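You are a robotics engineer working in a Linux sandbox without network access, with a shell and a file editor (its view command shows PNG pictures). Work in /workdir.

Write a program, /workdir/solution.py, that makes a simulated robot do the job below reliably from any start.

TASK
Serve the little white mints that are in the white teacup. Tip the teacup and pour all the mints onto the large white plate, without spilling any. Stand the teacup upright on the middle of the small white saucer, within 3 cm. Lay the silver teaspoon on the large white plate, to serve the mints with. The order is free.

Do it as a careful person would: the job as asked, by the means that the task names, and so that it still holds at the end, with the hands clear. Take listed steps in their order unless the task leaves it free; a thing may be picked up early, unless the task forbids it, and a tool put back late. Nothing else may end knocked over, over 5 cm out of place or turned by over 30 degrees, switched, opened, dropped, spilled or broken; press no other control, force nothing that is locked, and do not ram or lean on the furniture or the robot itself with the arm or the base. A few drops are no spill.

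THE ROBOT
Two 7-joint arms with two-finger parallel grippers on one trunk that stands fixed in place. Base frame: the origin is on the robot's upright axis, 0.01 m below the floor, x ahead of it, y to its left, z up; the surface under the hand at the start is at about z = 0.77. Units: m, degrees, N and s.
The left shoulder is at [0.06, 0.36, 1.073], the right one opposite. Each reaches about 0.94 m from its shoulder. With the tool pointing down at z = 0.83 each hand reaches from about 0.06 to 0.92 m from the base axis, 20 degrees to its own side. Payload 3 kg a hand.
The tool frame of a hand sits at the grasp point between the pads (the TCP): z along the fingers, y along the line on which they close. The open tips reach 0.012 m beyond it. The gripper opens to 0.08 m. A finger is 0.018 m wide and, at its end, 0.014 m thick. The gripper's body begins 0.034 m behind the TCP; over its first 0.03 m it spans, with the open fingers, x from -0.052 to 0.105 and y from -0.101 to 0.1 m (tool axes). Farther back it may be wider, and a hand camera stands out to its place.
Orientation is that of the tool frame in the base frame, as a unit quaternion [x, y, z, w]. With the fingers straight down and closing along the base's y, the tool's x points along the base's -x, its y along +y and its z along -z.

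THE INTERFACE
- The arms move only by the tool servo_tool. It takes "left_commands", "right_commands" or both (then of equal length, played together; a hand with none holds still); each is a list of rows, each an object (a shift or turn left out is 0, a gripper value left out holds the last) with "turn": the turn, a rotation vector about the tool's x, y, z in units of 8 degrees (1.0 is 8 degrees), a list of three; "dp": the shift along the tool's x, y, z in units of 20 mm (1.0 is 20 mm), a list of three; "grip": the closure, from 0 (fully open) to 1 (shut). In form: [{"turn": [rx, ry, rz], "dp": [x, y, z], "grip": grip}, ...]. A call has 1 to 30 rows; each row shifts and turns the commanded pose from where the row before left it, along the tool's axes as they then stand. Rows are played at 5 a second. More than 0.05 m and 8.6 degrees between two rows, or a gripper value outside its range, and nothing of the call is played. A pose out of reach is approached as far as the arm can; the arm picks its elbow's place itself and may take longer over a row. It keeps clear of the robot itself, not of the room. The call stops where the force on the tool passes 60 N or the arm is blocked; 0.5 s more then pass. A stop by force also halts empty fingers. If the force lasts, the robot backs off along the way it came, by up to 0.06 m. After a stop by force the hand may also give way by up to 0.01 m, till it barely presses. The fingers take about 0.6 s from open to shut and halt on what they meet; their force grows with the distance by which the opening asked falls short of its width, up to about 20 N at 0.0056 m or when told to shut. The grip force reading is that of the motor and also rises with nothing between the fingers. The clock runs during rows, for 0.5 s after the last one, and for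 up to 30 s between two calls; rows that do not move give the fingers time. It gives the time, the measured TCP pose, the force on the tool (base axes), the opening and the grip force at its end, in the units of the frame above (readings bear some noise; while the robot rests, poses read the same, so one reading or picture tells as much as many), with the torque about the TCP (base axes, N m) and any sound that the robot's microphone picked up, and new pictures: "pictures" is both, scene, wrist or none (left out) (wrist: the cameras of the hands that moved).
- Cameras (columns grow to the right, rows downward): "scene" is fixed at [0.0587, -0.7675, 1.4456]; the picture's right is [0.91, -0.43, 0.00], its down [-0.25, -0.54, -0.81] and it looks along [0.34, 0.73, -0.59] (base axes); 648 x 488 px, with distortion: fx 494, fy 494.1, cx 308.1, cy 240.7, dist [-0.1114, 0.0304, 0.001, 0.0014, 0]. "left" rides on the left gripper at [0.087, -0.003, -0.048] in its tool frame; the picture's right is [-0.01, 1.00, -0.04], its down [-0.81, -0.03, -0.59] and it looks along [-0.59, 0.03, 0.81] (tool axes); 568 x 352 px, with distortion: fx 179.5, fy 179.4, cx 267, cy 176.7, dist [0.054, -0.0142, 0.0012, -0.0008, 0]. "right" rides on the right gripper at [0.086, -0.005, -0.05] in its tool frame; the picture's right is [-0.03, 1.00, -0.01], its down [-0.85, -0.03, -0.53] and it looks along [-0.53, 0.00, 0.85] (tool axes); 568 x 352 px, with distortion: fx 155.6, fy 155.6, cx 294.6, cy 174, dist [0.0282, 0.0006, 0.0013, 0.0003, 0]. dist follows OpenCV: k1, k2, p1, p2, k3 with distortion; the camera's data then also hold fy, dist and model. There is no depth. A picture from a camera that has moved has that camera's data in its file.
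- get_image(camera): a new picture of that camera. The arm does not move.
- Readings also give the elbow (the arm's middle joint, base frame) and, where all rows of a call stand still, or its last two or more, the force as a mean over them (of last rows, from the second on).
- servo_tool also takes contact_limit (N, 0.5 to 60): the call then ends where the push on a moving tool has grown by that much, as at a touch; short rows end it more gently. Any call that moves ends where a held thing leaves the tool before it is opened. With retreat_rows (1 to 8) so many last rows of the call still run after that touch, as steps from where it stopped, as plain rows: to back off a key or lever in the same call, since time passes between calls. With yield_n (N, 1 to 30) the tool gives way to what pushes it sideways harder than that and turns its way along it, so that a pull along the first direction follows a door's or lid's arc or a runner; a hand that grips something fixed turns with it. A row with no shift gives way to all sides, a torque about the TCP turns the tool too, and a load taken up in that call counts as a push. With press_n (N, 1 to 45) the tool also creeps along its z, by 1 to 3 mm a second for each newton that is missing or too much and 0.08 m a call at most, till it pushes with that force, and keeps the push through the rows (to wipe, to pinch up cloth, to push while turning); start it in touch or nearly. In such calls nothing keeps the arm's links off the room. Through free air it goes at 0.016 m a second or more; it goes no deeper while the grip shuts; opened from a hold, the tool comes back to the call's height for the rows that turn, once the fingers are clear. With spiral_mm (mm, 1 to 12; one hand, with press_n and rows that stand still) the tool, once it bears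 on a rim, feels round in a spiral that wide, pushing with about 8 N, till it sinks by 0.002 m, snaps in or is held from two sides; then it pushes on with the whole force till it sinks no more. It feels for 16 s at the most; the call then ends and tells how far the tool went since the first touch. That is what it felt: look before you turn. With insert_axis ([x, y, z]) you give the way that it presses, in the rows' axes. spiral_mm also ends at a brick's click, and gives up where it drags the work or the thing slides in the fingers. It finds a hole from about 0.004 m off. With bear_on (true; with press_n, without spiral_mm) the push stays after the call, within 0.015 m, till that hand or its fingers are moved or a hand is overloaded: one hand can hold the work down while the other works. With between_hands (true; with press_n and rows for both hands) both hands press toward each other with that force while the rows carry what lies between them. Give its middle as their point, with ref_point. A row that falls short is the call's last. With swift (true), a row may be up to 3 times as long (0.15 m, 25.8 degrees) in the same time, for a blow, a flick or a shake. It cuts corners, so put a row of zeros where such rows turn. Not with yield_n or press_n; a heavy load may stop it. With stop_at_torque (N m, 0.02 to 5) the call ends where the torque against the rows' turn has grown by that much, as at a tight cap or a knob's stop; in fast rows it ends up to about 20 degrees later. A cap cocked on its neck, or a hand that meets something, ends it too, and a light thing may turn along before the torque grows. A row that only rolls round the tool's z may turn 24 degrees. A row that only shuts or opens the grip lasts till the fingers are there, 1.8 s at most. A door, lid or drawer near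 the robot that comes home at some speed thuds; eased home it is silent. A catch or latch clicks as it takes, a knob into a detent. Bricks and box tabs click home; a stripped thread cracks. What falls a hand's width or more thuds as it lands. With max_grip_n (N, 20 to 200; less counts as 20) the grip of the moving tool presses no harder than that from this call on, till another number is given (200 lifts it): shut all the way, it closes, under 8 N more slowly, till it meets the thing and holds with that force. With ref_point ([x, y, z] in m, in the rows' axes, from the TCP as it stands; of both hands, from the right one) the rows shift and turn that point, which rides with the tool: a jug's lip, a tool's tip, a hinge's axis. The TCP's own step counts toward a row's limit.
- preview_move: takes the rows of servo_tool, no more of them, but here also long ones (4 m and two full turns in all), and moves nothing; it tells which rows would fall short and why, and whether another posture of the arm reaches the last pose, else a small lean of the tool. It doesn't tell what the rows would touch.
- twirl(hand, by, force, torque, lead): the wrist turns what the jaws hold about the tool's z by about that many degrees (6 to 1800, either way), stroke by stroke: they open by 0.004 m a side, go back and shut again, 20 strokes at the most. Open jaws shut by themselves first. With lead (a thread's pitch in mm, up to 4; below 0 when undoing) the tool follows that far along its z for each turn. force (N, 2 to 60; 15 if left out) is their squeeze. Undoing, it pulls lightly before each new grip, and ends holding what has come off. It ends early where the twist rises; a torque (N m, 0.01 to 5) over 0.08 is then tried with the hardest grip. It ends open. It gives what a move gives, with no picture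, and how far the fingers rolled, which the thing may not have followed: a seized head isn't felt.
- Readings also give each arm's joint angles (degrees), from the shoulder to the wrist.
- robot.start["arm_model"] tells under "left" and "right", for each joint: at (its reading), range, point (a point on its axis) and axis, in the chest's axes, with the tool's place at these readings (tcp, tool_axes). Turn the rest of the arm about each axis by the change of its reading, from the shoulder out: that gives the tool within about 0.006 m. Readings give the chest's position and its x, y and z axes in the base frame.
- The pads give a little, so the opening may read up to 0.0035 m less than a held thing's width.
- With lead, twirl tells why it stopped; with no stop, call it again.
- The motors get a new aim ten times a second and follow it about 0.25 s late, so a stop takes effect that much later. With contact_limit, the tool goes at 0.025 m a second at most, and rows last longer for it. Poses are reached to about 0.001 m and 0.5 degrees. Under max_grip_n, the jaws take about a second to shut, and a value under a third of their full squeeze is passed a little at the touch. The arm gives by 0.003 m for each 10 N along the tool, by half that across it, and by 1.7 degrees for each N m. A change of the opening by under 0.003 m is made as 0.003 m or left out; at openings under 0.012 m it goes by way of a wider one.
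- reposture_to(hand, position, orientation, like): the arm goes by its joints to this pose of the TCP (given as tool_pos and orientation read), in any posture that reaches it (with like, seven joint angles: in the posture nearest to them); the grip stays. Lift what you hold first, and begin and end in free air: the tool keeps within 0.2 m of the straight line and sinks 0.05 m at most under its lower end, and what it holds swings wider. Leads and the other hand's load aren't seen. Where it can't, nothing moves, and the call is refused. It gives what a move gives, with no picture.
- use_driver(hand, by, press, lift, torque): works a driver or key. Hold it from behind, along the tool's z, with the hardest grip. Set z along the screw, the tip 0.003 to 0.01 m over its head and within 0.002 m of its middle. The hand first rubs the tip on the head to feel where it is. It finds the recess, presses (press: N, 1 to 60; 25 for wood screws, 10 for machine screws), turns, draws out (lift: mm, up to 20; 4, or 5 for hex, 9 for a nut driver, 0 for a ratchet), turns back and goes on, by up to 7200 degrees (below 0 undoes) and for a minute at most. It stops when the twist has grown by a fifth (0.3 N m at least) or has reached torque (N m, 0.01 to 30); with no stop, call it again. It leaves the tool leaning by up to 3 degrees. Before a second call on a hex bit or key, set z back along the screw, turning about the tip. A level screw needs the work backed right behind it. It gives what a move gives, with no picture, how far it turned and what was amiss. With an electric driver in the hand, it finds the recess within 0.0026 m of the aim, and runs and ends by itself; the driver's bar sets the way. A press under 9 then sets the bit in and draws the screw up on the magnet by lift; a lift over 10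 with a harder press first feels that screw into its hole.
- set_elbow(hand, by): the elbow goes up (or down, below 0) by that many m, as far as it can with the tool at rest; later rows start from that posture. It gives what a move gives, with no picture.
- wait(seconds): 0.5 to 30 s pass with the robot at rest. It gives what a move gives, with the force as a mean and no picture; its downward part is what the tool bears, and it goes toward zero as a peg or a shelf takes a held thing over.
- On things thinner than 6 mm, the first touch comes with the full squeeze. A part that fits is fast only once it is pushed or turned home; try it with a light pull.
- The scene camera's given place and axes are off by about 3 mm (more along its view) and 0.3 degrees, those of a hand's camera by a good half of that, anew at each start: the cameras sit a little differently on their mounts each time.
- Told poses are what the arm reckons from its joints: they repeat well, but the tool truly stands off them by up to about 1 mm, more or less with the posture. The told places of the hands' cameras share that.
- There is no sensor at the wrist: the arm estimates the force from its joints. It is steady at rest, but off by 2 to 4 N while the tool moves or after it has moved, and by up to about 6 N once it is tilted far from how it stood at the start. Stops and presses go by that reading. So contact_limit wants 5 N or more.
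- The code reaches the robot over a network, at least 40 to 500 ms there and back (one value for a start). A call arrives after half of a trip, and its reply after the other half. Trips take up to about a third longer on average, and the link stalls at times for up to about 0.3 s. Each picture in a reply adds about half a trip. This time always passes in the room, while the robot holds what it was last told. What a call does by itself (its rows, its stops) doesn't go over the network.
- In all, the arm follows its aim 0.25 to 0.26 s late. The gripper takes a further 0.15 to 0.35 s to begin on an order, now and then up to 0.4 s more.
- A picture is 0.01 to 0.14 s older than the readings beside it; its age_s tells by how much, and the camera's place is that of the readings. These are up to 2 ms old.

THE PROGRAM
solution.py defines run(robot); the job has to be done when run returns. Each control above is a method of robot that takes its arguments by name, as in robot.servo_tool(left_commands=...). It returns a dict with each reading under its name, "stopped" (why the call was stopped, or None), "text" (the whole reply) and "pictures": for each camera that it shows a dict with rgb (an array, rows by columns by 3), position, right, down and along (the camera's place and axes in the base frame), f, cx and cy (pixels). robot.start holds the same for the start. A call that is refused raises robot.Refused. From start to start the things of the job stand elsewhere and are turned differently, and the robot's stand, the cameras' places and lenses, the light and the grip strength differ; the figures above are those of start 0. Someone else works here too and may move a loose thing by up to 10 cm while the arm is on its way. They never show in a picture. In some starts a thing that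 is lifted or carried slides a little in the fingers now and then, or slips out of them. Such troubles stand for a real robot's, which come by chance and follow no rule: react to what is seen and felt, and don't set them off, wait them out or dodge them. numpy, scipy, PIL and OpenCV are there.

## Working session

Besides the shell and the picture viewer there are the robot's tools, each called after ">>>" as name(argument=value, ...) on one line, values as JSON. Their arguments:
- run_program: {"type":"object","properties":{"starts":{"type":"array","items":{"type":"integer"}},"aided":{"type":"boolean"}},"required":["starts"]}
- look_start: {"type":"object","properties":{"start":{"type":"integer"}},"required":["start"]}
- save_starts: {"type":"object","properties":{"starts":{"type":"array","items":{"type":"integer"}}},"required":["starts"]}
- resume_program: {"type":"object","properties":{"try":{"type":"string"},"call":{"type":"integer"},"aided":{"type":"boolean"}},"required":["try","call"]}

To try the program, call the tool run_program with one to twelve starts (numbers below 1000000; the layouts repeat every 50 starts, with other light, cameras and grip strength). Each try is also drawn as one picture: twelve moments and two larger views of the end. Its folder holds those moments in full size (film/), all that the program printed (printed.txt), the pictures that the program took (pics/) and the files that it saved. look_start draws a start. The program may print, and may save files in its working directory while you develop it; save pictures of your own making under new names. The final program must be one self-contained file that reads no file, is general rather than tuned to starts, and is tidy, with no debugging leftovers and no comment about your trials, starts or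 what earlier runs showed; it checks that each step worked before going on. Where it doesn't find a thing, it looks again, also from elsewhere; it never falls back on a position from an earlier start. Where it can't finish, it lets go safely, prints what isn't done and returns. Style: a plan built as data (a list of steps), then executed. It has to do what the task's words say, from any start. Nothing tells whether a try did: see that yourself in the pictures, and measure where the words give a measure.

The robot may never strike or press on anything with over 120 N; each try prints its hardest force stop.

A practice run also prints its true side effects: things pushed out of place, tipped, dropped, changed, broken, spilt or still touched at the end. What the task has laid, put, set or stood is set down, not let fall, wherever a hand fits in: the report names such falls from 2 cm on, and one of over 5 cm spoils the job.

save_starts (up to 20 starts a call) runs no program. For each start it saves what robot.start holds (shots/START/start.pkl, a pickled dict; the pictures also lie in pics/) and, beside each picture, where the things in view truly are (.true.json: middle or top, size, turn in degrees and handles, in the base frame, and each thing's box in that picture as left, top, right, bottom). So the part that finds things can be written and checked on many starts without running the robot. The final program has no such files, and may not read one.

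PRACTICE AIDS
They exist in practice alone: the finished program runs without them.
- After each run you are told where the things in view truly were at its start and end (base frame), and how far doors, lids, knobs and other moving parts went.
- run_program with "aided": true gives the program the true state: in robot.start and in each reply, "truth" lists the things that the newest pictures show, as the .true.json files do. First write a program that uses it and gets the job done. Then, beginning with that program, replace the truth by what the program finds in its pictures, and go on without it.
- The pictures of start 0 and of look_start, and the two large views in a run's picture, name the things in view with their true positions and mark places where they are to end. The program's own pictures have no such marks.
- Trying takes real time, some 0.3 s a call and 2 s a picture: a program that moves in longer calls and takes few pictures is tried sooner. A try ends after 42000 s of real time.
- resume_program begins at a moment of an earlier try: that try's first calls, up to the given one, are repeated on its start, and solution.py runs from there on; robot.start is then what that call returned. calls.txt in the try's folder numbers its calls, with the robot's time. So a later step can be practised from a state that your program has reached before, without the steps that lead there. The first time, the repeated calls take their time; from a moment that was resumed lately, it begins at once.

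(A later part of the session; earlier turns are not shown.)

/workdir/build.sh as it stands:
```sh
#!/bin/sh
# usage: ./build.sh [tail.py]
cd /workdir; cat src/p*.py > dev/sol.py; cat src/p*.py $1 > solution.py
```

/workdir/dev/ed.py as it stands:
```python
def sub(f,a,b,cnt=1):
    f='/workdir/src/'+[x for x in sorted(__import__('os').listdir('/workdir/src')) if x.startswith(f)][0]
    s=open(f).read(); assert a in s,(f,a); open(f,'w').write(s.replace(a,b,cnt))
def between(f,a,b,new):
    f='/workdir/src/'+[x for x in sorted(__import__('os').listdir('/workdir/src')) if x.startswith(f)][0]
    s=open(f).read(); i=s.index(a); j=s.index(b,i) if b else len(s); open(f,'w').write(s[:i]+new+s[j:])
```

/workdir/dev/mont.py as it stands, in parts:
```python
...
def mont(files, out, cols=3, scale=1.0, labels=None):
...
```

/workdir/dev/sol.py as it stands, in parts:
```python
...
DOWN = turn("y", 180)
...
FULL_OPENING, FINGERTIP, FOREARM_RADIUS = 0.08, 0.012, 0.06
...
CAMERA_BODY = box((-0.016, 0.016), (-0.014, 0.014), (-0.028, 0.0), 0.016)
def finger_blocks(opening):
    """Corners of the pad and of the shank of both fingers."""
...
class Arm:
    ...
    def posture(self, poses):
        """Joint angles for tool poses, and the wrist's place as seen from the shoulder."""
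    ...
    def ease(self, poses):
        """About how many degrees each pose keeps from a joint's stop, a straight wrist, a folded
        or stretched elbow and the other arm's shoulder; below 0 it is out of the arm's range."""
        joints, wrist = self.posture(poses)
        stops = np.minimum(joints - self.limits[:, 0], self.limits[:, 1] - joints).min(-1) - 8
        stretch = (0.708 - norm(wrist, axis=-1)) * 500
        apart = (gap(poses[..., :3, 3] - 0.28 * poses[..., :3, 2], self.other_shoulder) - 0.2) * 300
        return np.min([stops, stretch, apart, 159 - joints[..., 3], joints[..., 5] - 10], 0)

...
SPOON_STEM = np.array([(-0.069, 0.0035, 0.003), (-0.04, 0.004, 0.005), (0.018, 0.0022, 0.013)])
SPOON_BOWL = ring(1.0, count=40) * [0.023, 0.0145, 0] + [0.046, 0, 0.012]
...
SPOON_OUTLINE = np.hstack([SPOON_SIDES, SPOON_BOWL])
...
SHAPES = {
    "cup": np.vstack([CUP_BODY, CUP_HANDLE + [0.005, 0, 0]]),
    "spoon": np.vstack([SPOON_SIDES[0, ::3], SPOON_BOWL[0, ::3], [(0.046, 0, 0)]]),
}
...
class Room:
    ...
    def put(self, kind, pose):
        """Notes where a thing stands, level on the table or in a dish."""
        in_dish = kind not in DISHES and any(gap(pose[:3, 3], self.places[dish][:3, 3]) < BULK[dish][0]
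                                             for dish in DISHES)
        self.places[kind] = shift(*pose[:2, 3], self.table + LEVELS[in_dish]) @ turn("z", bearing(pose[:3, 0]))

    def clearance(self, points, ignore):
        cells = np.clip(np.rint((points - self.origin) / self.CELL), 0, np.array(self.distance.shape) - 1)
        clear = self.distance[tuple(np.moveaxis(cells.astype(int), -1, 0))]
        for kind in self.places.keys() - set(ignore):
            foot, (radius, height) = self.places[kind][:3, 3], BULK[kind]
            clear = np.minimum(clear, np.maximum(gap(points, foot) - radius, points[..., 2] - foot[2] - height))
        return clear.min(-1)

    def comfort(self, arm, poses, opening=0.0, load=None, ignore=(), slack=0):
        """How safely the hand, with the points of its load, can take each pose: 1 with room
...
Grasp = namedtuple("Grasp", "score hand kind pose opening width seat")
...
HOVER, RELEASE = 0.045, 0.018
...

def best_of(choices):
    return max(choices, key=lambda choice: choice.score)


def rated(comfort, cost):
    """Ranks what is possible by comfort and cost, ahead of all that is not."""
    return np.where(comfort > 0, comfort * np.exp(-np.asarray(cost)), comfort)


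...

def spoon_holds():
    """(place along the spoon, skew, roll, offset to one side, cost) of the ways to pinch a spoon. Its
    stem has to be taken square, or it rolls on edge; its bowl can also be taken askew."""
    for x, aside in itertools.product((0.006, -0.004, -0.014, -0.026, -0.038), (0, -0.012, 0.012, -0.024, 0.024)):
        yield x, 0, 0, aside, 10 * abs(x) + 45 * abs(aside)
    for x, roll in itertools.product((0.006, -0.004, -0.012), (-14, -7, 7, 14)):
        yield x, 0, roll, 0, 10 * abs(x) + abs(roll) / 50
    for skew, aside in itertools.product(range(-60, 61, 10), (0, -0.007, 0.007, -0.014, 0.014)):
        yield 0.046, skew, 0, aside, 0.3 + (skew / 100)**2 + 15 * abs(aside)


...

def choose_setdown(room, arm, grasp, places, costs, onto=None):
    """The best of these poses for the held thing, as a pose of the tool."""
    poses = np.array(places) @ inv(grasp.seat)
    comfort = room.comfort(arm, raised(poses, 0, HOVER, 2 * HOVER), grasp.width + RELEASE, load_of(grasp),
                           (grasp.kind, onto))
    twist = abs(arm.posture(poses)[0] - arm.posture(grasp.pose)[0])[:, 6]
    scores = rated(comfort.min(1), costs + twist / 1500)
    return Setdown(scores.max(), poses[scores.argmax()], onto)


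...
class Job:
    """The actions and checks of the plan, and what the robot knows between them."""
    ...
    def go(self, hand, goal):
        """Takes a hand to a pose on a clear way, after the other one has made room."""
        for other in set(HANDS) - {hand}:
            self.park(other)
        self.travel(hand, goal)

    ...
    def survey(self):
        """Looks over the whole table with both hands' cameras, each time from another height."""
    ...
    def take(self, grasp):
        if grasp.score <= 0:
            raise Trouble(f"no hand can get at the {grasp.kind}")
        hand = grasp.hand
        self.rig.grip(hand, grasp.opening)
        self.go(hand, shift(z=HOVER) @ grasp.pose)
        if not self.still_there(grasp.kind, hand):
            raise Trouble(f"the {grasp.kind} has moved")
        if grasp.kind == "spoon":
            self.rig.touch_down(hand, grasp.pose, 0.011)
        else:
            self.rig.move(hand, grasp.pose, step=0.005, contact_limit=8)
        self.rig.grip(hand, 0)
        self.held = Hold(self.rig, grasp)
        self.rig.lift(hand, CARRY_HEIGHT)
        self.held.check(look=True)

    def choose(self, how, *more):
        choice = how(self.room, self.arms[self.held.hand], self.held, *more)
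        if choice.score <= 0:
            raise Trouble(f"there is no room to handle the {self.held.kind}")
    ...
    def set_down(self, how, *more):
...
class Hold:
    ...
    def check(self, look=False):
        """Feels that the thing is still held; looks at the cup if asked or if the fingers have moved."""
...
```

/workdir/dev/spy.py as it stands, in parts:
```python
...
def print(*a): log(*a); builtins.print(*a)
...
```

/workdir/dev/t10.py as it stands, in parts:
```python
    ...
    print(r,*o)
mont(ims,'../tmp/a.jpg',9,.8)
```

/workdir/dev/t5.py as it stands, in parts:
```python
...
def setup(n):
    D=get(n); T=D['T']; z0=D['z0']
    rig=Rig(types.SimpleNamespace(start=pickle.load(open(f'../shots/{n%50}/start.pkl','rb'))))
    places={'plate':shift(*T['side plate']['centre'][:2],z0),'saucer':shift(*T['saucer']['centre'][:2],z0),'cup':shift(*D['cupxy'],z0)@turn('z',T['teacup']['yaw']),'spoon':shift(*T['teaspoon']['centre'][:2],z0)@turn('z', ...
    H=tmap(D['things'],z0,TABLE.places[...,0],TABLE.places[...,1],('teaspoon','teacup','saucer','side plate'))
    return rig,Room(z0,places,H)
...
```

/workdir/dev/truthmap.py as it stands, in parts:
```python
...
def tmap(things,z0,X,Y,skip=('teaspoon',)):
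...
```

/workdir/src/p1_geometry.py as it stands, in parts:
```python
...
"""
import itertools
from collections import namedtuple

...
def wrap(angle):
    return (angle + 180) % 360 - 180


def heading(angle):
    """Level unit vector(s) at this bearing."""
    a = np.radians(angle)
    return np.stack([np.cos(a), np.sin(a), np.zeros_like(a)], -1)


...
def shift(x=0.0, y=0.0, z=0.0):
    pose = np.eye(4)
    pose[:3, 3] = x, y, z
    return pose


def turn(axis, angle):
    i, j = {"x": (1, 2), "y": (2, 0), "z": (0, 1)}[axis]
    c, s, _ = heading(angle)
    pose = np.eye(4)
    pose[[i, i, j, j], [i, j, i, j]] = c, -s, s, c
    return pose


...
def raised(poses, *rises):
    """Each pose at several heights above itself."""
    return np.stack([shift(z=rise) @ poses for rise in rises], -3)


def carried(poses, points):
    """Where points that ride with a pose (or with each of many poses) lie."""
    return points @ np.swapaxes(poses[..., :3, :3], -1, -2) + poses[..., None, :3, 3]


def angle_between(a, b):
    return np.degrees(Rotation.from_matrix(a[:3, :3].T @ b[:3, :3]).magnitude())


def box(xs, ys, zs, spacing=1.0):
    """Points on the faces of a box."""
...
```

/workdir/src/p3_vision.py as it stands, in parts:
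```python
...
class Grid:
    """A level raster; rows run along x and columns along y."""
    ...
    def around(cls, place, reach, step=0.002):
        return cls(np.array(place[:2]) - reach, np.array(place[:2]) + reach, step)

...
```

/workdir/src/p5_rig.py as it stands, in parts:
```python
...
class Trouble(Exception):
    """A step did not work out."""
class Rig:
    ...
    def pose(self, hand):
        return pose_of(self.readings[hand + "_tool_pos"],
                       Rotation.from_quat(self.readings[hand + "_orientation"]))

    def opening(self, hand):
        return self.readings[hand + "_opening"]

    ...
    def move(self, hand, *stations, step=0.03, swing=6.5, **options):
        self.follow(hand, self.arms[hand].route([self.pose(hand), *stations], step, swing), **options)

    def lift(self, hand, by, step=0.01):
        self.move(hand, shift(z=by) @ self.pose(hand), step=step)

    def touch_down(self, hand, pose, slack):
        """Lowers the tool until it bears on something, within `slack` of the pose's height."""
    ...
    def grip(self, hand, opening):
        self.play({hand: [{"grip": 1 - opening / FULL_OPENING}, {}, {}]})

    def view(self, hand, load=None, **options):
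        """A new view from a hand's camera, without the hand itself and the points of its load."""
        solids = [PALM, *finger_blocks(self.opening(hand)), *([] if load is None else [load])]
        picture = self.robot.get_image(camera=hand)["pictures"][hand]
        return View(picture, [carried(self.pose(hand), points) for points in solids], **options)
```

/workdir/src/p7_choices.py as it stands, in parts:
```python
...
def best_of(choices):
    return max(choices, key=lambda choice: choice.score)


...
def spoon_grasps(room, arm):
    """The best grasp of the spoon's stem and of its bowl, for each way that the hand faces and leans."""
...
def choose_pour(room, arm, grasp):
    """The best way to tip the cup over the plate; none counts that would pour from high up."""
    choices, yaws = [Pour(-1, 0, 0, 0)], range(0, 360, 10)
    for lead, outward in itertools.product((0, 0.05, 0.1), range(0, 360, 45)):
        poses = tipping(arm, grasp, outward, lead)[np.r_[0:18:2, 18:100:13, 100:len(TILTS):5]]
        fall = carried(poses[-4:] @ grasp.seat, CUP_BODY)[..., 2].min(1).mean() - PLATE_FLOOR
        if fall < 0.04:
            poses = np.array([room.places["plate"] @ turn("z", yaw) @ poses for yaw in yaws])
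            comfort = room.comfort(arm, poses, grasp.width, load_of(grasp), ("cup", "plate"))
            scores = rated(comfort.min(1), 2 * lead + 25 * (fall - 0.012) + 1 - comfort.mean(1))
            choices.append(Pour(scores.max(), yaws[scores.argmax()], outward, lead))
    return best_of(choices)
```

```bash
cd /workdir/dev && sed -i 's/if fall < 0.04:/if fall < 0.055:/; s/25 \* (fall - 0.012)/25 * max(fall - 0.035, 0)/' ../src/p7_choices.py && ../build.sh && cat > t12.py <<'E'
from t5 import *; from mont import *
ims=[]
for n in [int(a) for a in sys.argv[1:]]:
    rig,room=setup(n); A=rig.arms; D=get(n); room.put('cup',room.places['saucer']); S=room.places['spoon']
    g=best_of([g for a in A.values() for g in spoon_grasps(room,a)])
    G=Grid.around(S[:3,3],.2,.001); H=tmap(D['things'],D['z0'],G.places[...,0],G.places[...,1]); im=cv2.applyColorMap((H*1900).clip(0,255).astype(np.uint8),2)
    px=lambda p:((p[:,:2]-G.low)/G.step)[:,::-1].astype(np.int32)
    for p in px(carried(S,SPOON_OUTLINE[0])): cv2.circle(im,tuple(map(int,p)),1,(255,255,255))
    for b in [box((-.019,.019),(-.102,.102),(-.06,-.034)),carried(A[g.hand].camera,CAMERA_BODY),*finger_blocks(g.opening)]: cv2.polylines(im,[cv2.convexHull(px(carried(g.pose,b)))],True,(255,0,255),1)
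    ims.append(im[::-1,::-1]); print(n,S[:2,3],g.score,A[g.hand].ease(g.pose))
mont(ims,'../tmp/a.jpg',4,1,sys.argv[1:])
E
python t12.py 2 3 8 9 11 14 18 17
```

```text
2 [0.81 0.09] 0.12232457174672086 10.968079960635258
3 [0.84 0.12] 9.537851619921487e-10 8.032232454562916
8 [0.8  0.21] 1.0311587501330278e-09 3.985846620232394
9 [0.79 0.21] 0.04882801354857936 9.500675260416369
11 [0.81 0.12] 0.1629882212983734 6.568405824769798
14 [0.73 0.29] 6.741404345092315e-10 4.903624802492061
18 [0.7  0.21] -0.004577145533620393 -0.05492574640344472
17 [0.76 0.26] 0.48319759593536865 26.699305183534584
```

View /workdir/tmp/a.jpg

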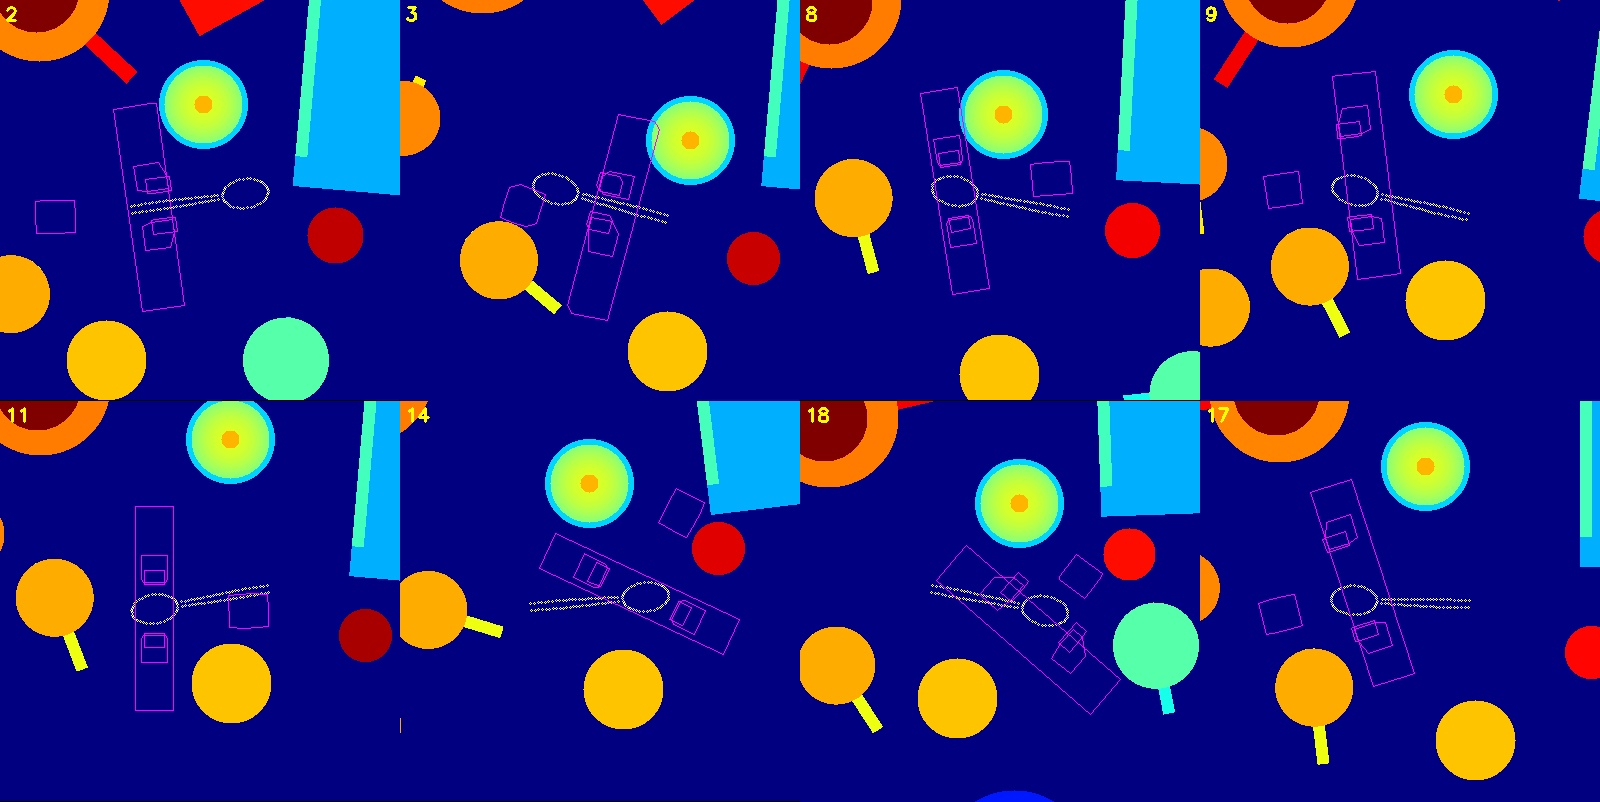

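```bash
cd /workdir/dev && python - <<'E'
from ed import *
sub('p2','stops = np.minimum(joints - self.limits[:, 0], self.limits[:, 1] - joints).min(-1) - 8','stops = 1.5 * (np.minimum(joints - self.limits[:, 0], self.limits[:, 1] - joints).min(-1) - 4)')
E
../build.sh; cat > t13.py <<'E'
from t5 import *
def fam(xs,skews,rolls,asides,leans,fwd=(0,)):
    out={}
    for x,skew,roll,aside,lean,facing,f in itertools.product(xs,skews,rolls,asides,leans,(0,180),fwd):
        pinch=shift(x,0,.008)@turn('z',facing+skew)@shift(f)@turn('x',roll)@turn('y',-lean)@DOWN@shift(z=-.007)
        width=np.ptp(carried(inv(pinch),SPOON_BOWL[0])[:,1]) if x>.02 else .007; op=width+2*abs(aside)+.016
        if op<=.08: out.setdefault(np.ceil(op*100)/100,[]).append((pinch@shift(y=aside),(x,skew,roll,aside,lean,facing,f)))
    return {k:(np.array([a for a,b in v]),[b for a,b in v]) for k,v in out.items()}
L=(0,-14,14,-28); L2=(20,10,0,-10,-20,-30,-40); AS=(0,-.007,.007,-.014,.014)
F={'stem':fam((.006,-.004,-.014,-.026,-.038),(0,),(0,-7,7,-14,14),(0,),L2),'bowl':fam((.046,),range(-60,61,10),(0,),AS,L),'+lean':fam((.046,),range(-60,61,10),(0,),AS,L2),'+fwd':fam((.046,),range(-60,61,10),(0,),AS,L2,(0,-.006,.006)),
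 '+roll':fam((.046,),range(-60,61,10),(0,-6,6),AS,L2),'+75':fam((.046,),range(-75,76,15),(0,),(0,),L2),'press':fam((.046,),range(-90,91,10),(0,),(0,),L)}
print(list(F))
for n in (2,3,6,8,9,10,11,13,14,17,18,19):
    rig,room=setup(n); arm=rig.arms['left']; room.put('cup',room.places['saucer']); o=[]
    for k,f in F.items():
        best=max((max(zip(room.comfort(arm,raised(room.places['spoon']@P,0,HOVER),op,ignore=('spoon',)).min(1),ps)) for op,(P,ps) in f.items()))
        o.append('%.2f'%best[0]+(str(best[1][1:]) if k in('+fwd',) else ''))
    print(n,*o,flush=True)
E
python t13.py
```

```text
['stem', 'bowl', '+lean', '+fwd', '+roll', '+75', 'press']
2 0.58 -0.02 0.19 0.19(40, 0, 0, -40, 180, 0) 0.19 -0.22 -0.02
3 0.00 -0.05 -0.04 -0.01(20, 0, -0.014, 10, 180, 0.006) -0.02 -0.09 -0.05
6 0.22 1.00 1.00 1.00(50, 0, 0, 20, 180, 0) 1.00 0.89 1.00
8 0.00 0.00 0.00 0.00(30, 0, 0.014, -10, 0, -0.006) 0.00 0.00 0.00
9 0.00 0.09 0.27 0.27(30, 0, 0.014, -10, 180, 0) 0.27 0.00 0.00
10 0.00 1.00 1.00 1.00(30, 0, 0.014, 10, 180, 0.006) 1.00 1.00 1.00
11 -0.01 0.22 0.27 0.30(-10, 0, 0.007, 0, 0, -0.006) 0.27 0.22 0.22
13 -0.16 0.89 1.00 1.00(-10, 0, -0.014, -30, 0, 0) 1.00 1.00 1.00
14 0.00 0.00 0.00 0.22(60, 0, -0.007, 0, 180, -0.006) 0.06 0.00 0.00
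17 0.49 0.91 1.00 1.00(20, 0, 0.014, -20, 180, 0) 1.00 0.62 0.89
18 -0.22 -0.00 -0.02 0.00(-10, 0, 0.014, 0, 0, 0.006) 0.00 0.09 0.44
19 -0.05 0.77 0.69 0.69(30, 0, 0, 0, 180, 0) 0.76 0.69 0.69
```

```bash
cd /workdir/dev && cat > t14.py <<'E'
from t5 import *
exec(open('t13.py').read().split("L=(0")[0].split('\n',1)[1])
L=(0,-14,14,-28)
F=[fam((.006,-.01,-.026),(0,),(0,),(0,),L),fam((.046,),range(-60,61,15),(0,),(0,-.012,.012),L)]
PR=np.array([shift(x,0,.017)@turn('z',a)@turn('y',-l)@DOWN for x in(-.05,-.035,-.02) for a in range(0,360,15) for l in L])
for n in (2,3,8,9,11,14,18):
    rig,room=setup(n); arm=rig.arms['left']; room.put('cup',room.places['saucer']); S=room.places['spoon']
    def gs(S): return max(room.comfort(arm,S@P,op,ignore=('spoon',)).max() for f in F for op,(P,_) in f.items())
    c0=room.comfort(arm,S@PR,ignore=('spoon',)); print(n,'now %.2f press %.2f'%(gs(S),c0.max()))
    for b in range(0,360,30):
        c=c0; o=[]
        for d in np.arange(.02,.125,.02):
            Q=S@shift(*d*heading(b)); c=np.minimum(c,room.comfort(arm,Q@PR,ignore=('spoon',))); c=np.minimum(c,(room.clearance(carried(Q,SHAPES['spoon']),('spoon',))-.003)/.018)
            if c.max()<.3: break
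            o.append((min(c.max(),gs(Q)),-d))
        if o and max(o)[0]>.5: print('   %d:%.2f@%d'%(b,max(o)[0],-max(o)[1]*100),end='')
    print()
E
python t14.py
```

```text
2 now 0.22 press 1.00
   240:0.67@4   270:0.58@4
3 now -0.01 press 0.22

8 now -0.02 press 0.50

9 now 0.00 press 0.27

11 now 0.22 press -0.00

14 now 0.00 press 0.41

18 now -0.00 press 0.50
```

```bash
cd /workdir/dev && cat > t14.py <<'E'
from t5 import *
exec(open('t13.py').read().split("L=(0")[0].split('\n',1)[1])
L=(20,10,0,-10,-20,-30,-40); X=(.012,.004,-.004,-.014,-.026,-.038,-.05)
F={'sq+aside':fam(X,(0,),(0,),(0,-.014,.014,-.028,.028),L),'sk10':fam(X,(-10,0,10),(0,-7,7,-14,14),(0,),L),'sk20':fam(X,(-20,20),(0,-7,7,-14,14),(0,),L),'sk':fam(X,range(-60,61,10),(0,),(0,),L),'sk+as':fam(X,range(-60,61,10),(0,),(-.024,-.012,.012,.024),L)}
for n in (2,3,8,9,11,14,18):
    rig,room=setup(n); arm=rig.arms['left']; room.put('cup',room.places['saucer']); o=[]
    for k,f in F.items():
        best=max((max(zip(room.comfort(arm,raised(room.places['spoon']@P,0,HOVER),op,ignore=('spoon',)).min(1),ps)) for op,(P,ps) in f.items()))
        o.append('%s %.2f'%(k,best[0])+str(best[1][:-1]).replace(' ',''))
    print(n,*o,flush=True)
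E
python t14.py
```

```text
2 sq+aside 0.41(-0.038,0,0,-0.014,-40,180) sk10 0.77(-0.05,10,14,0,-10,0) sk20 1.00(-0.014,20,0,0,-30,180) sk 1.00(-0.004,30,0,0,20,0) sk+as 1.00(-0.004,30,0,-0.012,20,0)
3 sq+aside 0.00(-0.004,0,0,0.028,10,0) sk10 0.48(-0.004,10,-14,0,0,0) sk20 0.41(-0.014,20,-7,0,-10,0) sk 0.27(-0.026,30,0,0,-20,0) sk+as 0.48(-0.038,40,0,-0.024,-30,0)
8 sq+aside 0.00(-0.038,0,0,-0.028,-10,180) sk10 0.41(-0.05,-10,14,0,10,180) sk20 0.58(-0.038,-20,7,0,0,180) sk 0.65(0.004,-40,0,0,-20,180) sk+as 1.00(-0.014,-40,0,0.024,10,0)
9 sq+aside 0.00(0.004,0,0,0.028,0,0) sk10 0.00(0.012,10,14,0,-10,0) sk20 -0.05(-0.038,20,7,0,10,0) sk 0.27(-0.038,60,0,0,-10,180) sk+as 0.46(-0.05,-40,0,-0.012,-10,0)
11 sq+aside -0.04(-0.004,0,0,-0.028,-20,0) sk10 0.22(0.012,-10,-14,0,-30,0) sk20 0.34(0.012,-20,0,0,-20,0) sk 0.34(0.012,-20,0,0,-20,0) sk+as 0.13(0.012,-20,0,0.012,-20,0)
14 sq+aside 0.00(-0.038,0,0,0.028,-10,180) sk10 0.00(-0.026,-10,-14,0,-10,180) sk20 -0.03(-0.038,-20,-7,0,20,180) sk 0.41(0.012,-40,0,0,10,0) sk+as 0.53(0.012,50,0,0.012,-10,0)
18 sq+aside -0.14(-0.004,0,0,-0.014,20,180) sk10 -0.22(0.012,10,14,0,20,180) sk20 -0.03(-0.038,20,7,0,10,180) sk 0.41(-0.004,40,0,0,0,0) sk+as 0.49(-0.038,-60,0,0.024,-10,0)
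```

```bash
cd /workdir && cat > dev/tail_d.py <<'E'
def run(robot):
    job=Job(robot); rig=job.rig; h='left'; arm=rig.arms[h]; f=open('log.txt','w')
    def truth():
        t=[t for t in rig.readings['truth'] if t['name']=='teaspoon']; return t[0]
    job.survey(); job.take(best_of(spoon_grasps(job.room,arm))); job.set_down(choose_aside); spot=job.room.places['spoon'][:3,3]
    rig.view(h); z0=truth()['foot_top_z'][0]; ok=lambda P:job.room.comfort(arm,P,.08,ignore=('spoon',))
    def attempt(x,skew,aside,mode):
        t=truth(); S=shift(*t['centre'][:2],z0)@turn('z',t['yaw']); opts=[]
        for facing in(0,180):
            pinch=shift(x,0,.008)@turn('z',facing)@DOWN@shift(z=-.007); P=S@shift(x)@turn('z',skew)@shift(-x,aside)@pinch; opts.append((ok(P)-angle_between(P,rig.pose(h))/900,P,pinch))
        _,P,pinch=max(opts,key=lambda o:o[0]); job.room.places.pop('spoon',0)
        rig.grip(h,.06)
        if angle_between(P,rig.pose(h))>100: job.go(h,shift(z=.04)@P)
        rig.move(h,shift(z=.04)@P,shift(z=.008)@P)
        try: rig.touch_down(h,P,.011)
        except Trouble as e: print('down',e,file=f)
        tl=[]
        for w in {'fast':[],'pat':[.010,.024],'pat3':[.014,.024,.010,.02,.007,.016]}[mode]:
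            rig.grip(h,w); e=truth(); tl.append('%d/%d'%(e['tilt'],wrap(e['yaw']-t['yaw']-skew)))
        rig.grip(h,0); o=rig.opening(h)
        try: rig.lift(h,.02)
        except Trouble as e: pass
        e=truth(); Q=rig.pose(h)@inv(pinch)
        print(x,skew,aside,mode,'t0',t['tilt'],*tl,'| op',round(rig.opening(h)*1000,1),'tilt',e['tilt'],'yaw',round(wrap(e['yaw']-t['yaw']-skew)),'off',((inv(Q)@[*e['centre'],1])[:3]*1000).round().astype(int),file=f,flush=True)
        home=max((shift(*spot[:2],z0)@turn('z',a)@pinch for a in range(0,360,10)),key=lambda P:ok(P)-abs(arm.posture(P)[0][6]+45)/300)
        try:
            if rig.opening(h)>.0005:
                w='move'; rig.move(h,shift(z=.02)@home,shift(z=.012)@home); w='lay'; rig.touch_down(h,home,.016)
        except Trouble as e: print('   ',w,str(e)[:60],rig.opening(h),file=f)
        rig.grip(h,.05); rig.lift(h,.04,.02)
    for a in [(.034,30,0),(.034,-50,0),(.028,20,0),(.028,-40,0),(.022,30,0),(.022,-45,0),(.014,30,0),(.014,-45,0),(0,10,0),(0,-20,0)]: attempt(*a,'fast')
    for mode in ('pat3','pat'):
        for a in [(.012,20,0),(.012,-40,0),(0,10,0),(0,-20,0),(0,30,0),(0,-40,0),(-.014,20,0),(-.014,-40,0),(-.026,30,0),(-.038,-20,0),(-.038,60,0),(.012,50,.012)]: attempt(*a,mode)
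E
./build.sh dev/tail_d.py
```

```text
(no output)
```

>>> run_program(starts=[105,157], aided=true)

```text
start 105: the program ran to its end; ended at 930 s after 450 calls; force stops 0; side effects: none; picture: runs/017_start105/film.png
truly, at the start (base frame, m): teacup middle [0.393, 0.021, 0.797], turned 123.0 degrees; side plate middle [0.458, -0.211, 0.776], turned 74.0 degrees; saucer top [0.381, 0.187, 0.773], turned 169.0 degrees; teaspoon middle [0.623, 0.151, 0.774], turned -163.0 degrees; tumbler middle [0.569, 0.316, 0.812], turned 57.0 degrees; saucer middle [0.381, 0.187, 0.776], turned 169.0 degrees; tea timer middle [0.749, 0.147, 0.825], turned 95.0 degrees; mug middle [0.696, 0.406, 0.814], turned 150.0 degrees; sugar bowl lid middle [0.819, 0.295, 0.842], turned 140.0 degrees; poetry book middle [0.768, -0.382, 0.799], turned 92.0 degrees
truly, at the end (base frame, m): teacup middle [0.393, 0.021, 0.797], turned 123.0 degrees; side plate middle [0.458, -0.211, 0.776], turned 74.0 degrees; saucer top [0.381, 0.187, 0.773], turned 169.0 degrees; teaspoon middle [0.598, 0.07, 0.774], turned -61.0 degrees; tea timer middle [0.749, 0.147, 0.825], turned 95.0 degrees; tumbler middle [0.569, 0.316, 0.812], turned 57.0 degrees; saucer middle [0.381, 0.187, 0.776], turned 169.0 degrees; sugar bowl lid middle [0.819, 0.295, 0.842], turned 140.0 degrees; sugar bowl middle [0.819, 0.295, 0.799], turned 140.0 degrees; mug middle [0.696, 0.406, 0.814], turned 150.0 degrees; wooden tray middle [0.953, -0.045, 0.795], turned 95.0 degrees

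start 157: the program ran to its end; ended at 1142 s after 475 calls; force stops 0; side effects: none; picture: runs/017_start157/film.png
truly, at the start (base frame, m): teacup middle [0.481, 0.029, 0.786], turned -124.0 degrees; side plate middle [0.451, -0.257, 0.765], turned 143.0 degrees; saucer top [0.403, 0.223, 0.761], turned -167.0 degrees; teaspoon middle [0.641, 0.172, 0.762], turned -144.0 degrees; tea timer middle [0.734, 0.15, 0.816], turned 91.0 degrees; tumbler middle [0.65, 0.294, 0.801], turned 125.0 degrees; poetry book middle [0.784, -0.368, 0.785], turned 77.0 degrees; sugar bowl lid middle [0.802, 0.292, 0.831], turned 109.0 degrees; travel book middle [0.784, -0.368, 0.766], turned 90.0 degrees; mug middle [0.606, 0.401, 0.802], turned -180.0 degrees; sugar bowl middle [0.802, 0.292, 0.787], turned 109.0 degrees; saucer middle [0.403, 0.223, 0.765], turned -167.0 degrees
truly, at the end (base frame, m): teacup middle [0.481, 0.032, 0.786], turned -124.0 degrees; side plate middle [0.45, -0.256, 0.765], turned 139.0 degrees; saucer top [0.403, 0.223, 0.761], turned -167.0 degrees; teaspoon middle [0.524, -0.095, 0.763], turned 53.0 degrees; tea timer middle [0.734, 0.15, 0.816], turned 91.0 degrees; saucer middle [0.403, 0.223, 0.765], turned -167.0 degrees; poetry book middle [0.784, -0.368, 0.785], turned 77.0 degrees; travel book middle [0.784, -0.368, 0.766], turned 90.0 degrees; wooden tray middle [0.96, -0.049, 0.783], turned 95.0 degrees
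truly, parts that move: kettle lid turns from 0 (shut) to 82 (open) degrees: -0 at the start, -0 to -0 on the way, -0 at the end
```

```bash
cd /workdir && cat runs/017*/log.txt
```

```text
0.034 30 0 fast t0 0 | op 28.3 tilt 3 yaw -27 off [ 4 19 10]
0.034 -50 0 fast t0 3 | op 27.4 tilt 19 yaw 24 off [  3 -17  12]
0.028 20 0 fast t0 13 | op 6.0 tilt 90 yaw 22 off [  9 -11  15]
0.028 -40 0 fast t0 13 | op 27.2 tilt 3 yaw 27 off [  1 -18  11]
0.022 30 0 fast t0 18 | op 5.0 tilt 19 yaw -1 off [ 7 -1 12]
0.022 -45 0 fast t0 18 | op 4.8 tilt 4 yaw 0 off [ 8  0 10]
0.014 30 0 fast t0 5 | op 3.6 tilt 47 yaw -5 off [ 1 -3 13]
0.014 -45 0 fast t0 18 | op 1.5 tilt 88 yaw 8 off [ 4  3 15]
0 10 0 fast t0 5 | op 4.1 tilt 21 yaw -3 off [ 0 -2 10]
0 -20 0 fast t0 5 | op 1.7 tilt 94 yaw 9 off [-1  3 14]
0.012 20 0 pat3 t0 0 5/-20 5/-20 13/-4 13/-4 17/-4 2/-4 | op 3.9 tilt 19 yaw -3 off [ 0 -2 11]
0.012 -40 0 pat3 t0 18 34/22 18/22 49/10 30/10 49/10 26/10 | op 1.5 tilt 95 yaw 8 off [ 3  2 14]
0 10 0 pat3 t0 18 18/-10 18/-10 17/-9 18/-9 12/-3 13/-3 | op 4.1 tilt 9 yaw -2 off [ 0 -1 11]
0 -20 0 pat3 t0 13 0/19 0/19 18/12 18/12 35/6 18/7 | op 3.6 tilt 37 yaw 5 off [ 0  1 12]
0 30 0 pat3 t0 13 19/-27 4/-27 43/-19 13/-22 71/-7 13/-16 | op 1.8 tilt 86 yaw -9 off [ 0 -4 15]
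0 -40 0 pat3 t0 0 40/26 18/27 50/20 18/24 49/12 18/16 | op 1.5 tilt 95 yaw 9 off [ 2  2 14]
-0.014 20 0 pat3 t0 13 13/-20 13/-20 31/-15 13/-16 96/1 7/-19 | op 1.7 tilt 90 yaw -10 off [ 1 -4 14]
-0.014 -40 0 pat3 t0 13 41/29 18/29 159/-9 176/-10 176/0 176/0 | op 5.7 tilt 176 yaw 0 off [ 5 -1 11]
-0.026 30 0 pat3 t0 176 155/-8 155/-8 154/-3 155/-3 153/4 155/4 | op 5.6 tilt 155 yaw 4 off [0 0 8]
-0.038 -20 0 pat3 t0 150 176/13 176/13 162/3 176/4 177/0 176/0 | op 7.7 tilt 176 yaw 0 off [ 4 -1 11]
-0.038 60 0 pat3 t0 176 3/15 3/15 26/0 0/0 0/1 0/1 | op 7.1 tilt 0 yaw 1 off [-1 -1 10]
0.012 50 0.012 pat3 t0 0 18/-54 18/-54 18/-54 17/-54 18/-52 0/-52 | op 0.0 tilt 13 yaw -46 off [ 10  15 -19]
0.012 20 0 pat t0 13 13/-15 13/-15 | op 1.5 tilt 89 yaw -8 off [ 1 -2 14]
0.012 -40 0 pat t0 13 27/16 5/16 | op 1.5 tilt 95 yaw 8 off [ 2  3 15]
0 10 0 pat t0 18 17/-10 18/-10 | op 4.2 tilt 26 yaw -3 off [-1  0 11]
0 -20 0 pat t0 13 18/8 18/8 | op 3.8 tilt 37 yaw 5 off [ 0  2 12]
0 30 0 pat t0 13 41/-19 5/-20 | op 1.8 tilt 86 yaw -9 off [-1 -2 15]
0 -40 0 pat t0 13 70/19 18/29 | op 1.5 tilt 93 yaw 9 off [ 2  2 13]
-0.014 20 0 pat t0 0 35/-16 0/-16 | op 1.7 tilt 87 yaw -10 off [ 1 -2 14]
-0.014 -40 0 pat t0 13 52/22 5/21 | op 1.7 tilt 94 yaw 10 off [ 0  2 14]
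-0.026 30 0 pat t0 18 18/-1 18/-1 | op 6.2 tilt 16 yaw 2 off [ 6  2 10]
-0.038 -20 0 pat t0 18 134/-6 176/-9 | op 7.7 tilt 173 yaw 1 off [ 3  1 13]
-0.038 60 0 pat t0 176 85/29 9/36 | op 2.0 tilt 92 yaw 7 off [ 9  1 16]
0.012 50 0.012 pat t0 18 18/-40 18/-40 | op 0.0 tilt 18 yaw -40 off [  2  11 -19]
0.034 30 0 fast t0 0 | op 28.1 tilt 10 yaw -25 off [ 4 18 10]
0.034 -50 0 fast t0 13 | op 31.5 tilt 4 yaw 36 off [  5 -27   4]
0.028 20 0 fast t0 18 | op 25.5 tilt 12 yaw -19 off [ 2 14 10]
0.028 -40 0 fast t0 18 | op 27.7 tilt 10 yaw 29 off [  1 -20   3]
0.022 30 0 fast t0 18 | op 5.3 tilt 3 yaw 1 off [ 6  0 10]
0.022 -45 0 fast t0 18 | op 5.3 tilt 18 yaw 1 off [ 6  1 11]
0.014 30 0 fast t0 18 | op 4.2 tilt 35 yaw -5 off [ 2 -2 12]
0.014 -45 0 fast t0 0 | op 1.9 tilt 97 yaw 8 off [ 3  3 14]
0 10 0 fast t0 5 | op 4.6 tilt 22 yaw -3 off [ 0 -1 10]
0 -20 0 fast t0 0 | op 1.9 tilt 94 yaw 8 off [ 0  3 11]
0.012 20 0 pat3 t0 0 0/-20 0/-20 13/-8 13/-8 13/-6 13/-6 | op 4.6 tilt 21 yaw -3 off [ 0 -1  7]
0.012 -40 0 pat3 t0 18 18/21 18/21 28/16 6/16 40/9 18/10 | op 1.9 tilt 95 yaw 8 off [ 2  3 13]
0 10 0 pat3 t0 13 40/0 44/11 18/11 18/11 18/11 18/11 | op 0.0 tilt 18 yaw 11 off [-67  30 -14]
0 -20 0 pat3 t0 18 17/20 18/20 18/16 18/16 39/7 18/8 | op 1.5 tilt 92 yaw 8 off [ 0  2 13]
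0 30 0 pat3 t0 13 13/-25 13/-25 13/-14 13/-14 25/-9 2/-8 | op 4.2 tilt 32 yaw -5 off [ 1 -1 11]
0 -40 0 pat3 t0 18 39/30 18/31 40/20 18/20 35/7 18/7 | op 4.2 tilt 37 yaw 5 off [ 0  2 11]
-0.014 20 0 pat3 t0 13 13/-20 13/-20 16/-11 18/-10 19/-5 0/-5 | op 5.7 tilt 14 yaw -3 off [ 1 -1 10]
-0.014 -40 0 pat3 t0 0 44/30 7/33 49/21 1/25 46/9 5/12 | op 1.9 tilt 95 yaw 10 off [ 1  3 13]
-0.026 30 0 pat3 t0 5 13/-22 13/-22 14/-12 13/-12 28/-4 18/-5 | op 6.8 tilt 4 yaw 1 off [ 1  0 10]
-0.038 -20 0 pat3 t0 3 18/8 18/8 18/6 18/6 15/3 18/3 | op 6.8 tilt 18 yaw 3 off [ 1  1 10]
-0.038 60 0 pat3 t0 18 151/-21 150/-21 155/2 155/2 154/4 155/4 | op 6.8 tilt 154 yaw 4 off [0 1 8]
0.012 50 0.012 pat3 t0 176 177/-53 177/-53 177/-52 177/-52 177/-52 177/-52 | op 0.0 tilt 176 yaw -52 off [  8   3 -17]
0.012 20 0 pat t0 176 176/7 176/7 | op 4.2 tilt 174 yaw 1 off [ 1  1 11]
0.012 -40 0 pat t0 176 176/-5 176/-5 | op 4.2 tilt 171 yaw -1 off [-1 -1 10]
0 10 0 pat t0 176 176/-10 176/-10 | op 4.9 tilt 170 yaw -2 off [ 0  0 11]
0 -20 0 pat t0 176 150/-3 150/-3 | op 4.6 tilt 149 yaw -4 off [-2 -1  8]
0 30 0 pat t0 150 161/5 176/6 | op 5.3 tilt 177 yaw 0 off [ 1  0 10]
0 -40 0 pat t0 176 176/-3 176/-3 | op 5.3 tilt 173 yaw -1 off [-1  0 11]
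-0.014 20 0 pat t0 176 166/9 176/10 | op 5.7 tilt 176 yaw 1 off [ 2  1 11]
-0.014 -40 0 pat t0 176 150/-6 150/-6 | op 5.3 tilt 149 yaw -4 off [-1 -1  8]
-0.026 30 0 pat t0 150 165/5 176/6 | op 6.8 tilt 176 yaw 1 off [ 2  0 10]
-0.038 -20 0 pat t0 176 150/-10 150/-10 | op 1.5 tilt 87 yaw -9 off [ 4 -3 15]
-0.038 60 0 pat t0 18 113/-23 176/-7 | op 8.0 tilt 174 yaw -1 off [ 4 -1 11]
0.012 50 0.012 pat t0 176 176/-47 176/-47 | op 0.0 tilt 176 yaw -47 off [  4  -3 -17]
```

```bash
cd /workdir
cd dev && cat > t14.py <<'E'
from t5 import *
exec(open('t13.py').read().split("L=(0")[0].split('\n',1)[1])
L=(20,10,0,-10,-20,-30,-40); X=(.012,.004,-.004,-.014,-.026,-.038)
F={'sk10':fam(X,(-10,-5,0,5,10),(0,-7,7,-14,14),(0,),L),'sh':fam((.01999,),range(-50,51,5),(0,),(0,),L),'sh+roll':fam((.01999,),range(-50,51,5),(-7,7,-12,12),(0,),L),'sh+as':fam((.01999,),range(-50,51,5),(0,),(-.007,.007),L),'bowl':fam((.038,.046,.052),range(-60,61,5),(0,),(-.014,-.007,0,.007,.014),L)}
for n in (2,3,8,9,11,14,18):
    rig,room=setup(n); arm=rig.arms['left']; room.put('cup',room.places['saucer']); o=[]
    for k,f in F.items():
        best=max((max(zip(room.comfort(arm,raised(room.places['spoon']@P,0,HOVER),op,ignore=('spoon',)).min(1),ps)) for op,(P,ps) in f.items()))
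        o.append('%s %.2f'%(k,best[0])+str(best[1][:-1]).replace(' ','').replace('0.01999,',''))
    print(n,*o,flush=True)
E
python t14.py
```

```text
2 sk10 0.72(-0.038,10,0,0,10,0) sh 0.69(40,0,0,20,0) sh+roll 0.72(40,12,0,20,0) sh+as 0.67(40,0,0.007,20,0) bowl 0.41(0.038,35,0,0.014,-40,180)
3 sk10 0.48(-0.004,10,-14,0,0,0) sh -0.02(-20,0,0,-30,180) sh+roll -0.01(25,7,0,0,180) sh+as -0.06(-15,0,-0.007,-30,180) bowl -0.01(0.038,30,0,0.007,20,180)
8 sk10 0.27(-0.038,-10,7,0,0,180) sh 0.58(-50,0,0,-20,180) sh+roll 0.48(40,-7,0,-20,0) sh+as 0.69(40,0,0.007,-20,0) bowl 0.27(0.046,25,0,0.014,0,0)
9 sk10 0.00(0.012,10,14,0,-10,0) sh 0.00(15,0,0,0,180) sh+roll 0.22(20,12,0,-10,0) sh+as 0.06(15,0,0.007,0,180) bowl 0.44(0.052,35,0,0.014,-10,180)
11 sk10 0.22(0.012,-10,-14,0,-30,0) sh 0.44(-20,0,0,-10,0) sh+roll 0.22(-10,-7,0,-20,0) sh+as 0.22(-10,0,0.007,-20,0) bowl 0.44(0.038,-15,0,0,0,0)
14 sk10 0.00(-0.026,-10,-14,0,-10,180) sh 0.27(-45,0,0,-20,180) sh+roll 0.46(50,-12,0,0,0) sh+as 0.42(-45,0,-0.007,20,0) bowl 0.22(0.038,-45,0,0.007,-30,180)
18 sk10 -0.22(0.012,10,14,0,20,180) sh -0.02(-5,0,0,20,180) sh+roll 0.22(45,12,0,-20,180) sh+as 0.13(40,0,0.007,20,0) bowl 0.00(0.052,-5,0,0.014,0,180)
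```

```bash
cd /workdir/dev && python - <<'E'
from ed import *
sub('p1','import itertools\n','import functools\nimport itertools\n')
between('p7','def spoon_holds','def choose_setdown','''@functools.cache
def spoon_pinches(part, facing, lean):
    """The pinches of one part of a spoon at the origin, as {opening: [(cost, pose, width, seat)]}."""
    pinches = {}
    places, skews, rolls, asides, base_cost = SPOON_PARTS[part]
    for x, skew, roll, aside in itertools.product(places, skews, rolls, asides):
        attitude = turn("z", facing) @ turn("x", roll) @ turn("y", -lean) @ DOWN @ shift(z=-0.007)
        centred = shift(x, 0, 0.008) @ turn("z", skew) @ attitude
        seen = carried(inv(centred @ shift(y=aside)), SPOON_OUTLINE[0])
        opening = round(2 * abs(seen[abs(seen[:, 0]) < 0.012, 1]).max() + 0.02, 2)
        tips_height = (opening / 2 + 0.014) * np.sin(np.radians(abs(roll)))
        if opening <= FULL_OPENING and tips_height < np.interp(x, *SPOON_STEM[:, ::2].T) - 0.0028:
            cost = base_cost + 10 * max(-x, 0) + (skew / 90)**2 + (roll / 22)**2 + (lean / 50)**2 + 15 * abs(aside)
            if part == "bowl":
                width, seat = np.ptp(seen[-SPOON_BOWL.shape[1]:, 1]), inv(centred)
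            else:
                width, seat = 0.006, inv(shift(x, 0, 0.008) @ attitude)
            pinches.setdefault(opening, []).append((cost, centred @ shift(y=aside), width, seat))
    return pinches


def spoon_grasps(room, arm):
    """The best pinch of each part of the spoon, for each way that the hand faces and leans."""
    for way in itertools.product(SPOON_PARTS, (0, 180), range(-40, 21, 10)):
        grasps = []
        for opening, pinches in spoon_pinches(*way).items():
            costs, poses, widths, seats = zip(*pinches)
            poses = room.places["spoon"] @ poses
            scores = rated(room.comfort(arm, raised(poses, 0, HOVER), opening, ignore=("spoon",)).min(1), costs)
            best = scores.argmax()
            grasps.append(Grasp(scores[best], arm.name, "spoon", poses[best], opening, widths[best], seats[best]))
        yield best_of(grasps)


''')
sub('p7','''

def best_of''','''
# Where to pinch the spoon: places along it, skews and rolls of the hand, offsets to one side, and a cost.
# Close neighbours call for skew. The bowl stays askew in the fingers and the shoulder comes in line,
# but a stem that is taken far askew may roll on edge.
SPOON_PARTS = {
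    "stem": ((0.01, 0.002, -0.004, -0.012, -0.024, -0.038), (0,), (-14, -7, 0, 7, 14), (0,), 0.0),
    "stem askew": ((0.01, 0.002, -0.004, -0.012, -0.024, -0.038), (-10, -5, 5, 10), (-14, -7, 0, 7, 14), (0,), 0.3),
    "bowl": ((0.039, 0.046, 0.051), range(-60, 61, 6), (0,), (-0.014, -0.007, 0, 0.007, 0.014), 0.25),
    "shoulder": ((0.022,), range(-50, 51, 5), (-12, -6, 0, 6, 12), (0,), 0.3),
    "stem far askew": ((0.008, -0.004, -0.016, -0.03), range(-60, 61, 10), (0,), (-0.012, 0, 0.012), 1.5),
}


def best_of''')
sub('p8','''        self.held.check(look=True)

    def choose''','''        self.held.check(look=True)
        if not 0.4 < self.held.width / grasp.width < 2:
            raise Trouble(f"the {grasp.kind} lies awry in the fingers")

    def choose''')
E
../build.sh; python t11.py | cut -d'|' -f2
```

```text
 SPOON l 0.59/0.64 w6 o70 x20  [57 up335 c1.0] [49 up91 c0.8] t 7 10
 SPOON l 0.77/0.90 w6 o30 x10  [56 up349 c1.0] [56 up104 c0.8] t 7 10
 SPOON l 0.24/0.35 w6 o30 x-26  [62 up344 c0.9] [54 up143 c0.8] t 6 8
 SPOON l 0.18/0.23 w6 o30 x-4  [62 up352 c0.7] [50 up130 c0.6] t 3 8
 SPOON l 0.65/0.76 w6 o30 x-14  [60 up339 c1.0] [28 up52 c0.8] t 5 8
 SPOON l 0.88/1.00 w6 o30 x10  [55 up339 c1.0] [22 up52 c0.8] t 7 7
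 SPOON l 0.46/0.54 w6 o70 x19  [57 up342 c1.0] [22 up52 c0.4] t 5 8
 SPOON l 0.83/0.96 w6 o30 x11  [62 up350 c1.0] [28 up52 c0.7] t 5 8
 SPOON l 0.14/0.17 w6 o80 x24  [57 up335 c0.8] [58 up130 c0.3] t 5 7
 SPOON l 0.05/0.15 w6 o50 x23  [58 up345 c0.7] [62 up130 c0.5] t 5 8
 SPOON l 0.56/0.73 w34 o60 x40  [58 up347 c1.0] [60 up130 c0.8] t 5 8
 SPOON l 0.00/0.31 w6 o60 x23 RELAY [60 up347 c0.6] [35 up104 c0.4] t 5 8
 SPOON l 0.56/0.70 w6 o30 x-3  [55 up344 c1.0] [56 up91 c0.8] t 8 7
 SPOON l 0.34/0.53 w29 o50 x54  [55 up341 c1.0] [52 up130 c0.8] t 6 8
 SPOON l 0.02/0.17 w6 o80 x19 RELAY [54 up348 c0.6] [37 up104 c0.6] t 7 8
 SPOON l 0.39/0.67 w6 o30 x3  [54 up348 c0.7] [56 up91 c0.7] t 6 9
 SPOON l 0.64/0.73 w6 o60 x22  [53 up343 c1.0] [60 up91 c0.8] t 5 10
 SPOON l 0.17/0.52 w6 o60 x23  [53 up338 c0.7] [80 up117 c0.7] t 5 10
 SPOON l 0.06/0.07 w6 o50 x-4  [55 up336 c1.0] [46 up104 c0.8] t 6 8
 SPOON l 0.50/0.53 w6 o60 x22  [57 up343 c1.0] [40 up130 c0.8] t 6 8
```

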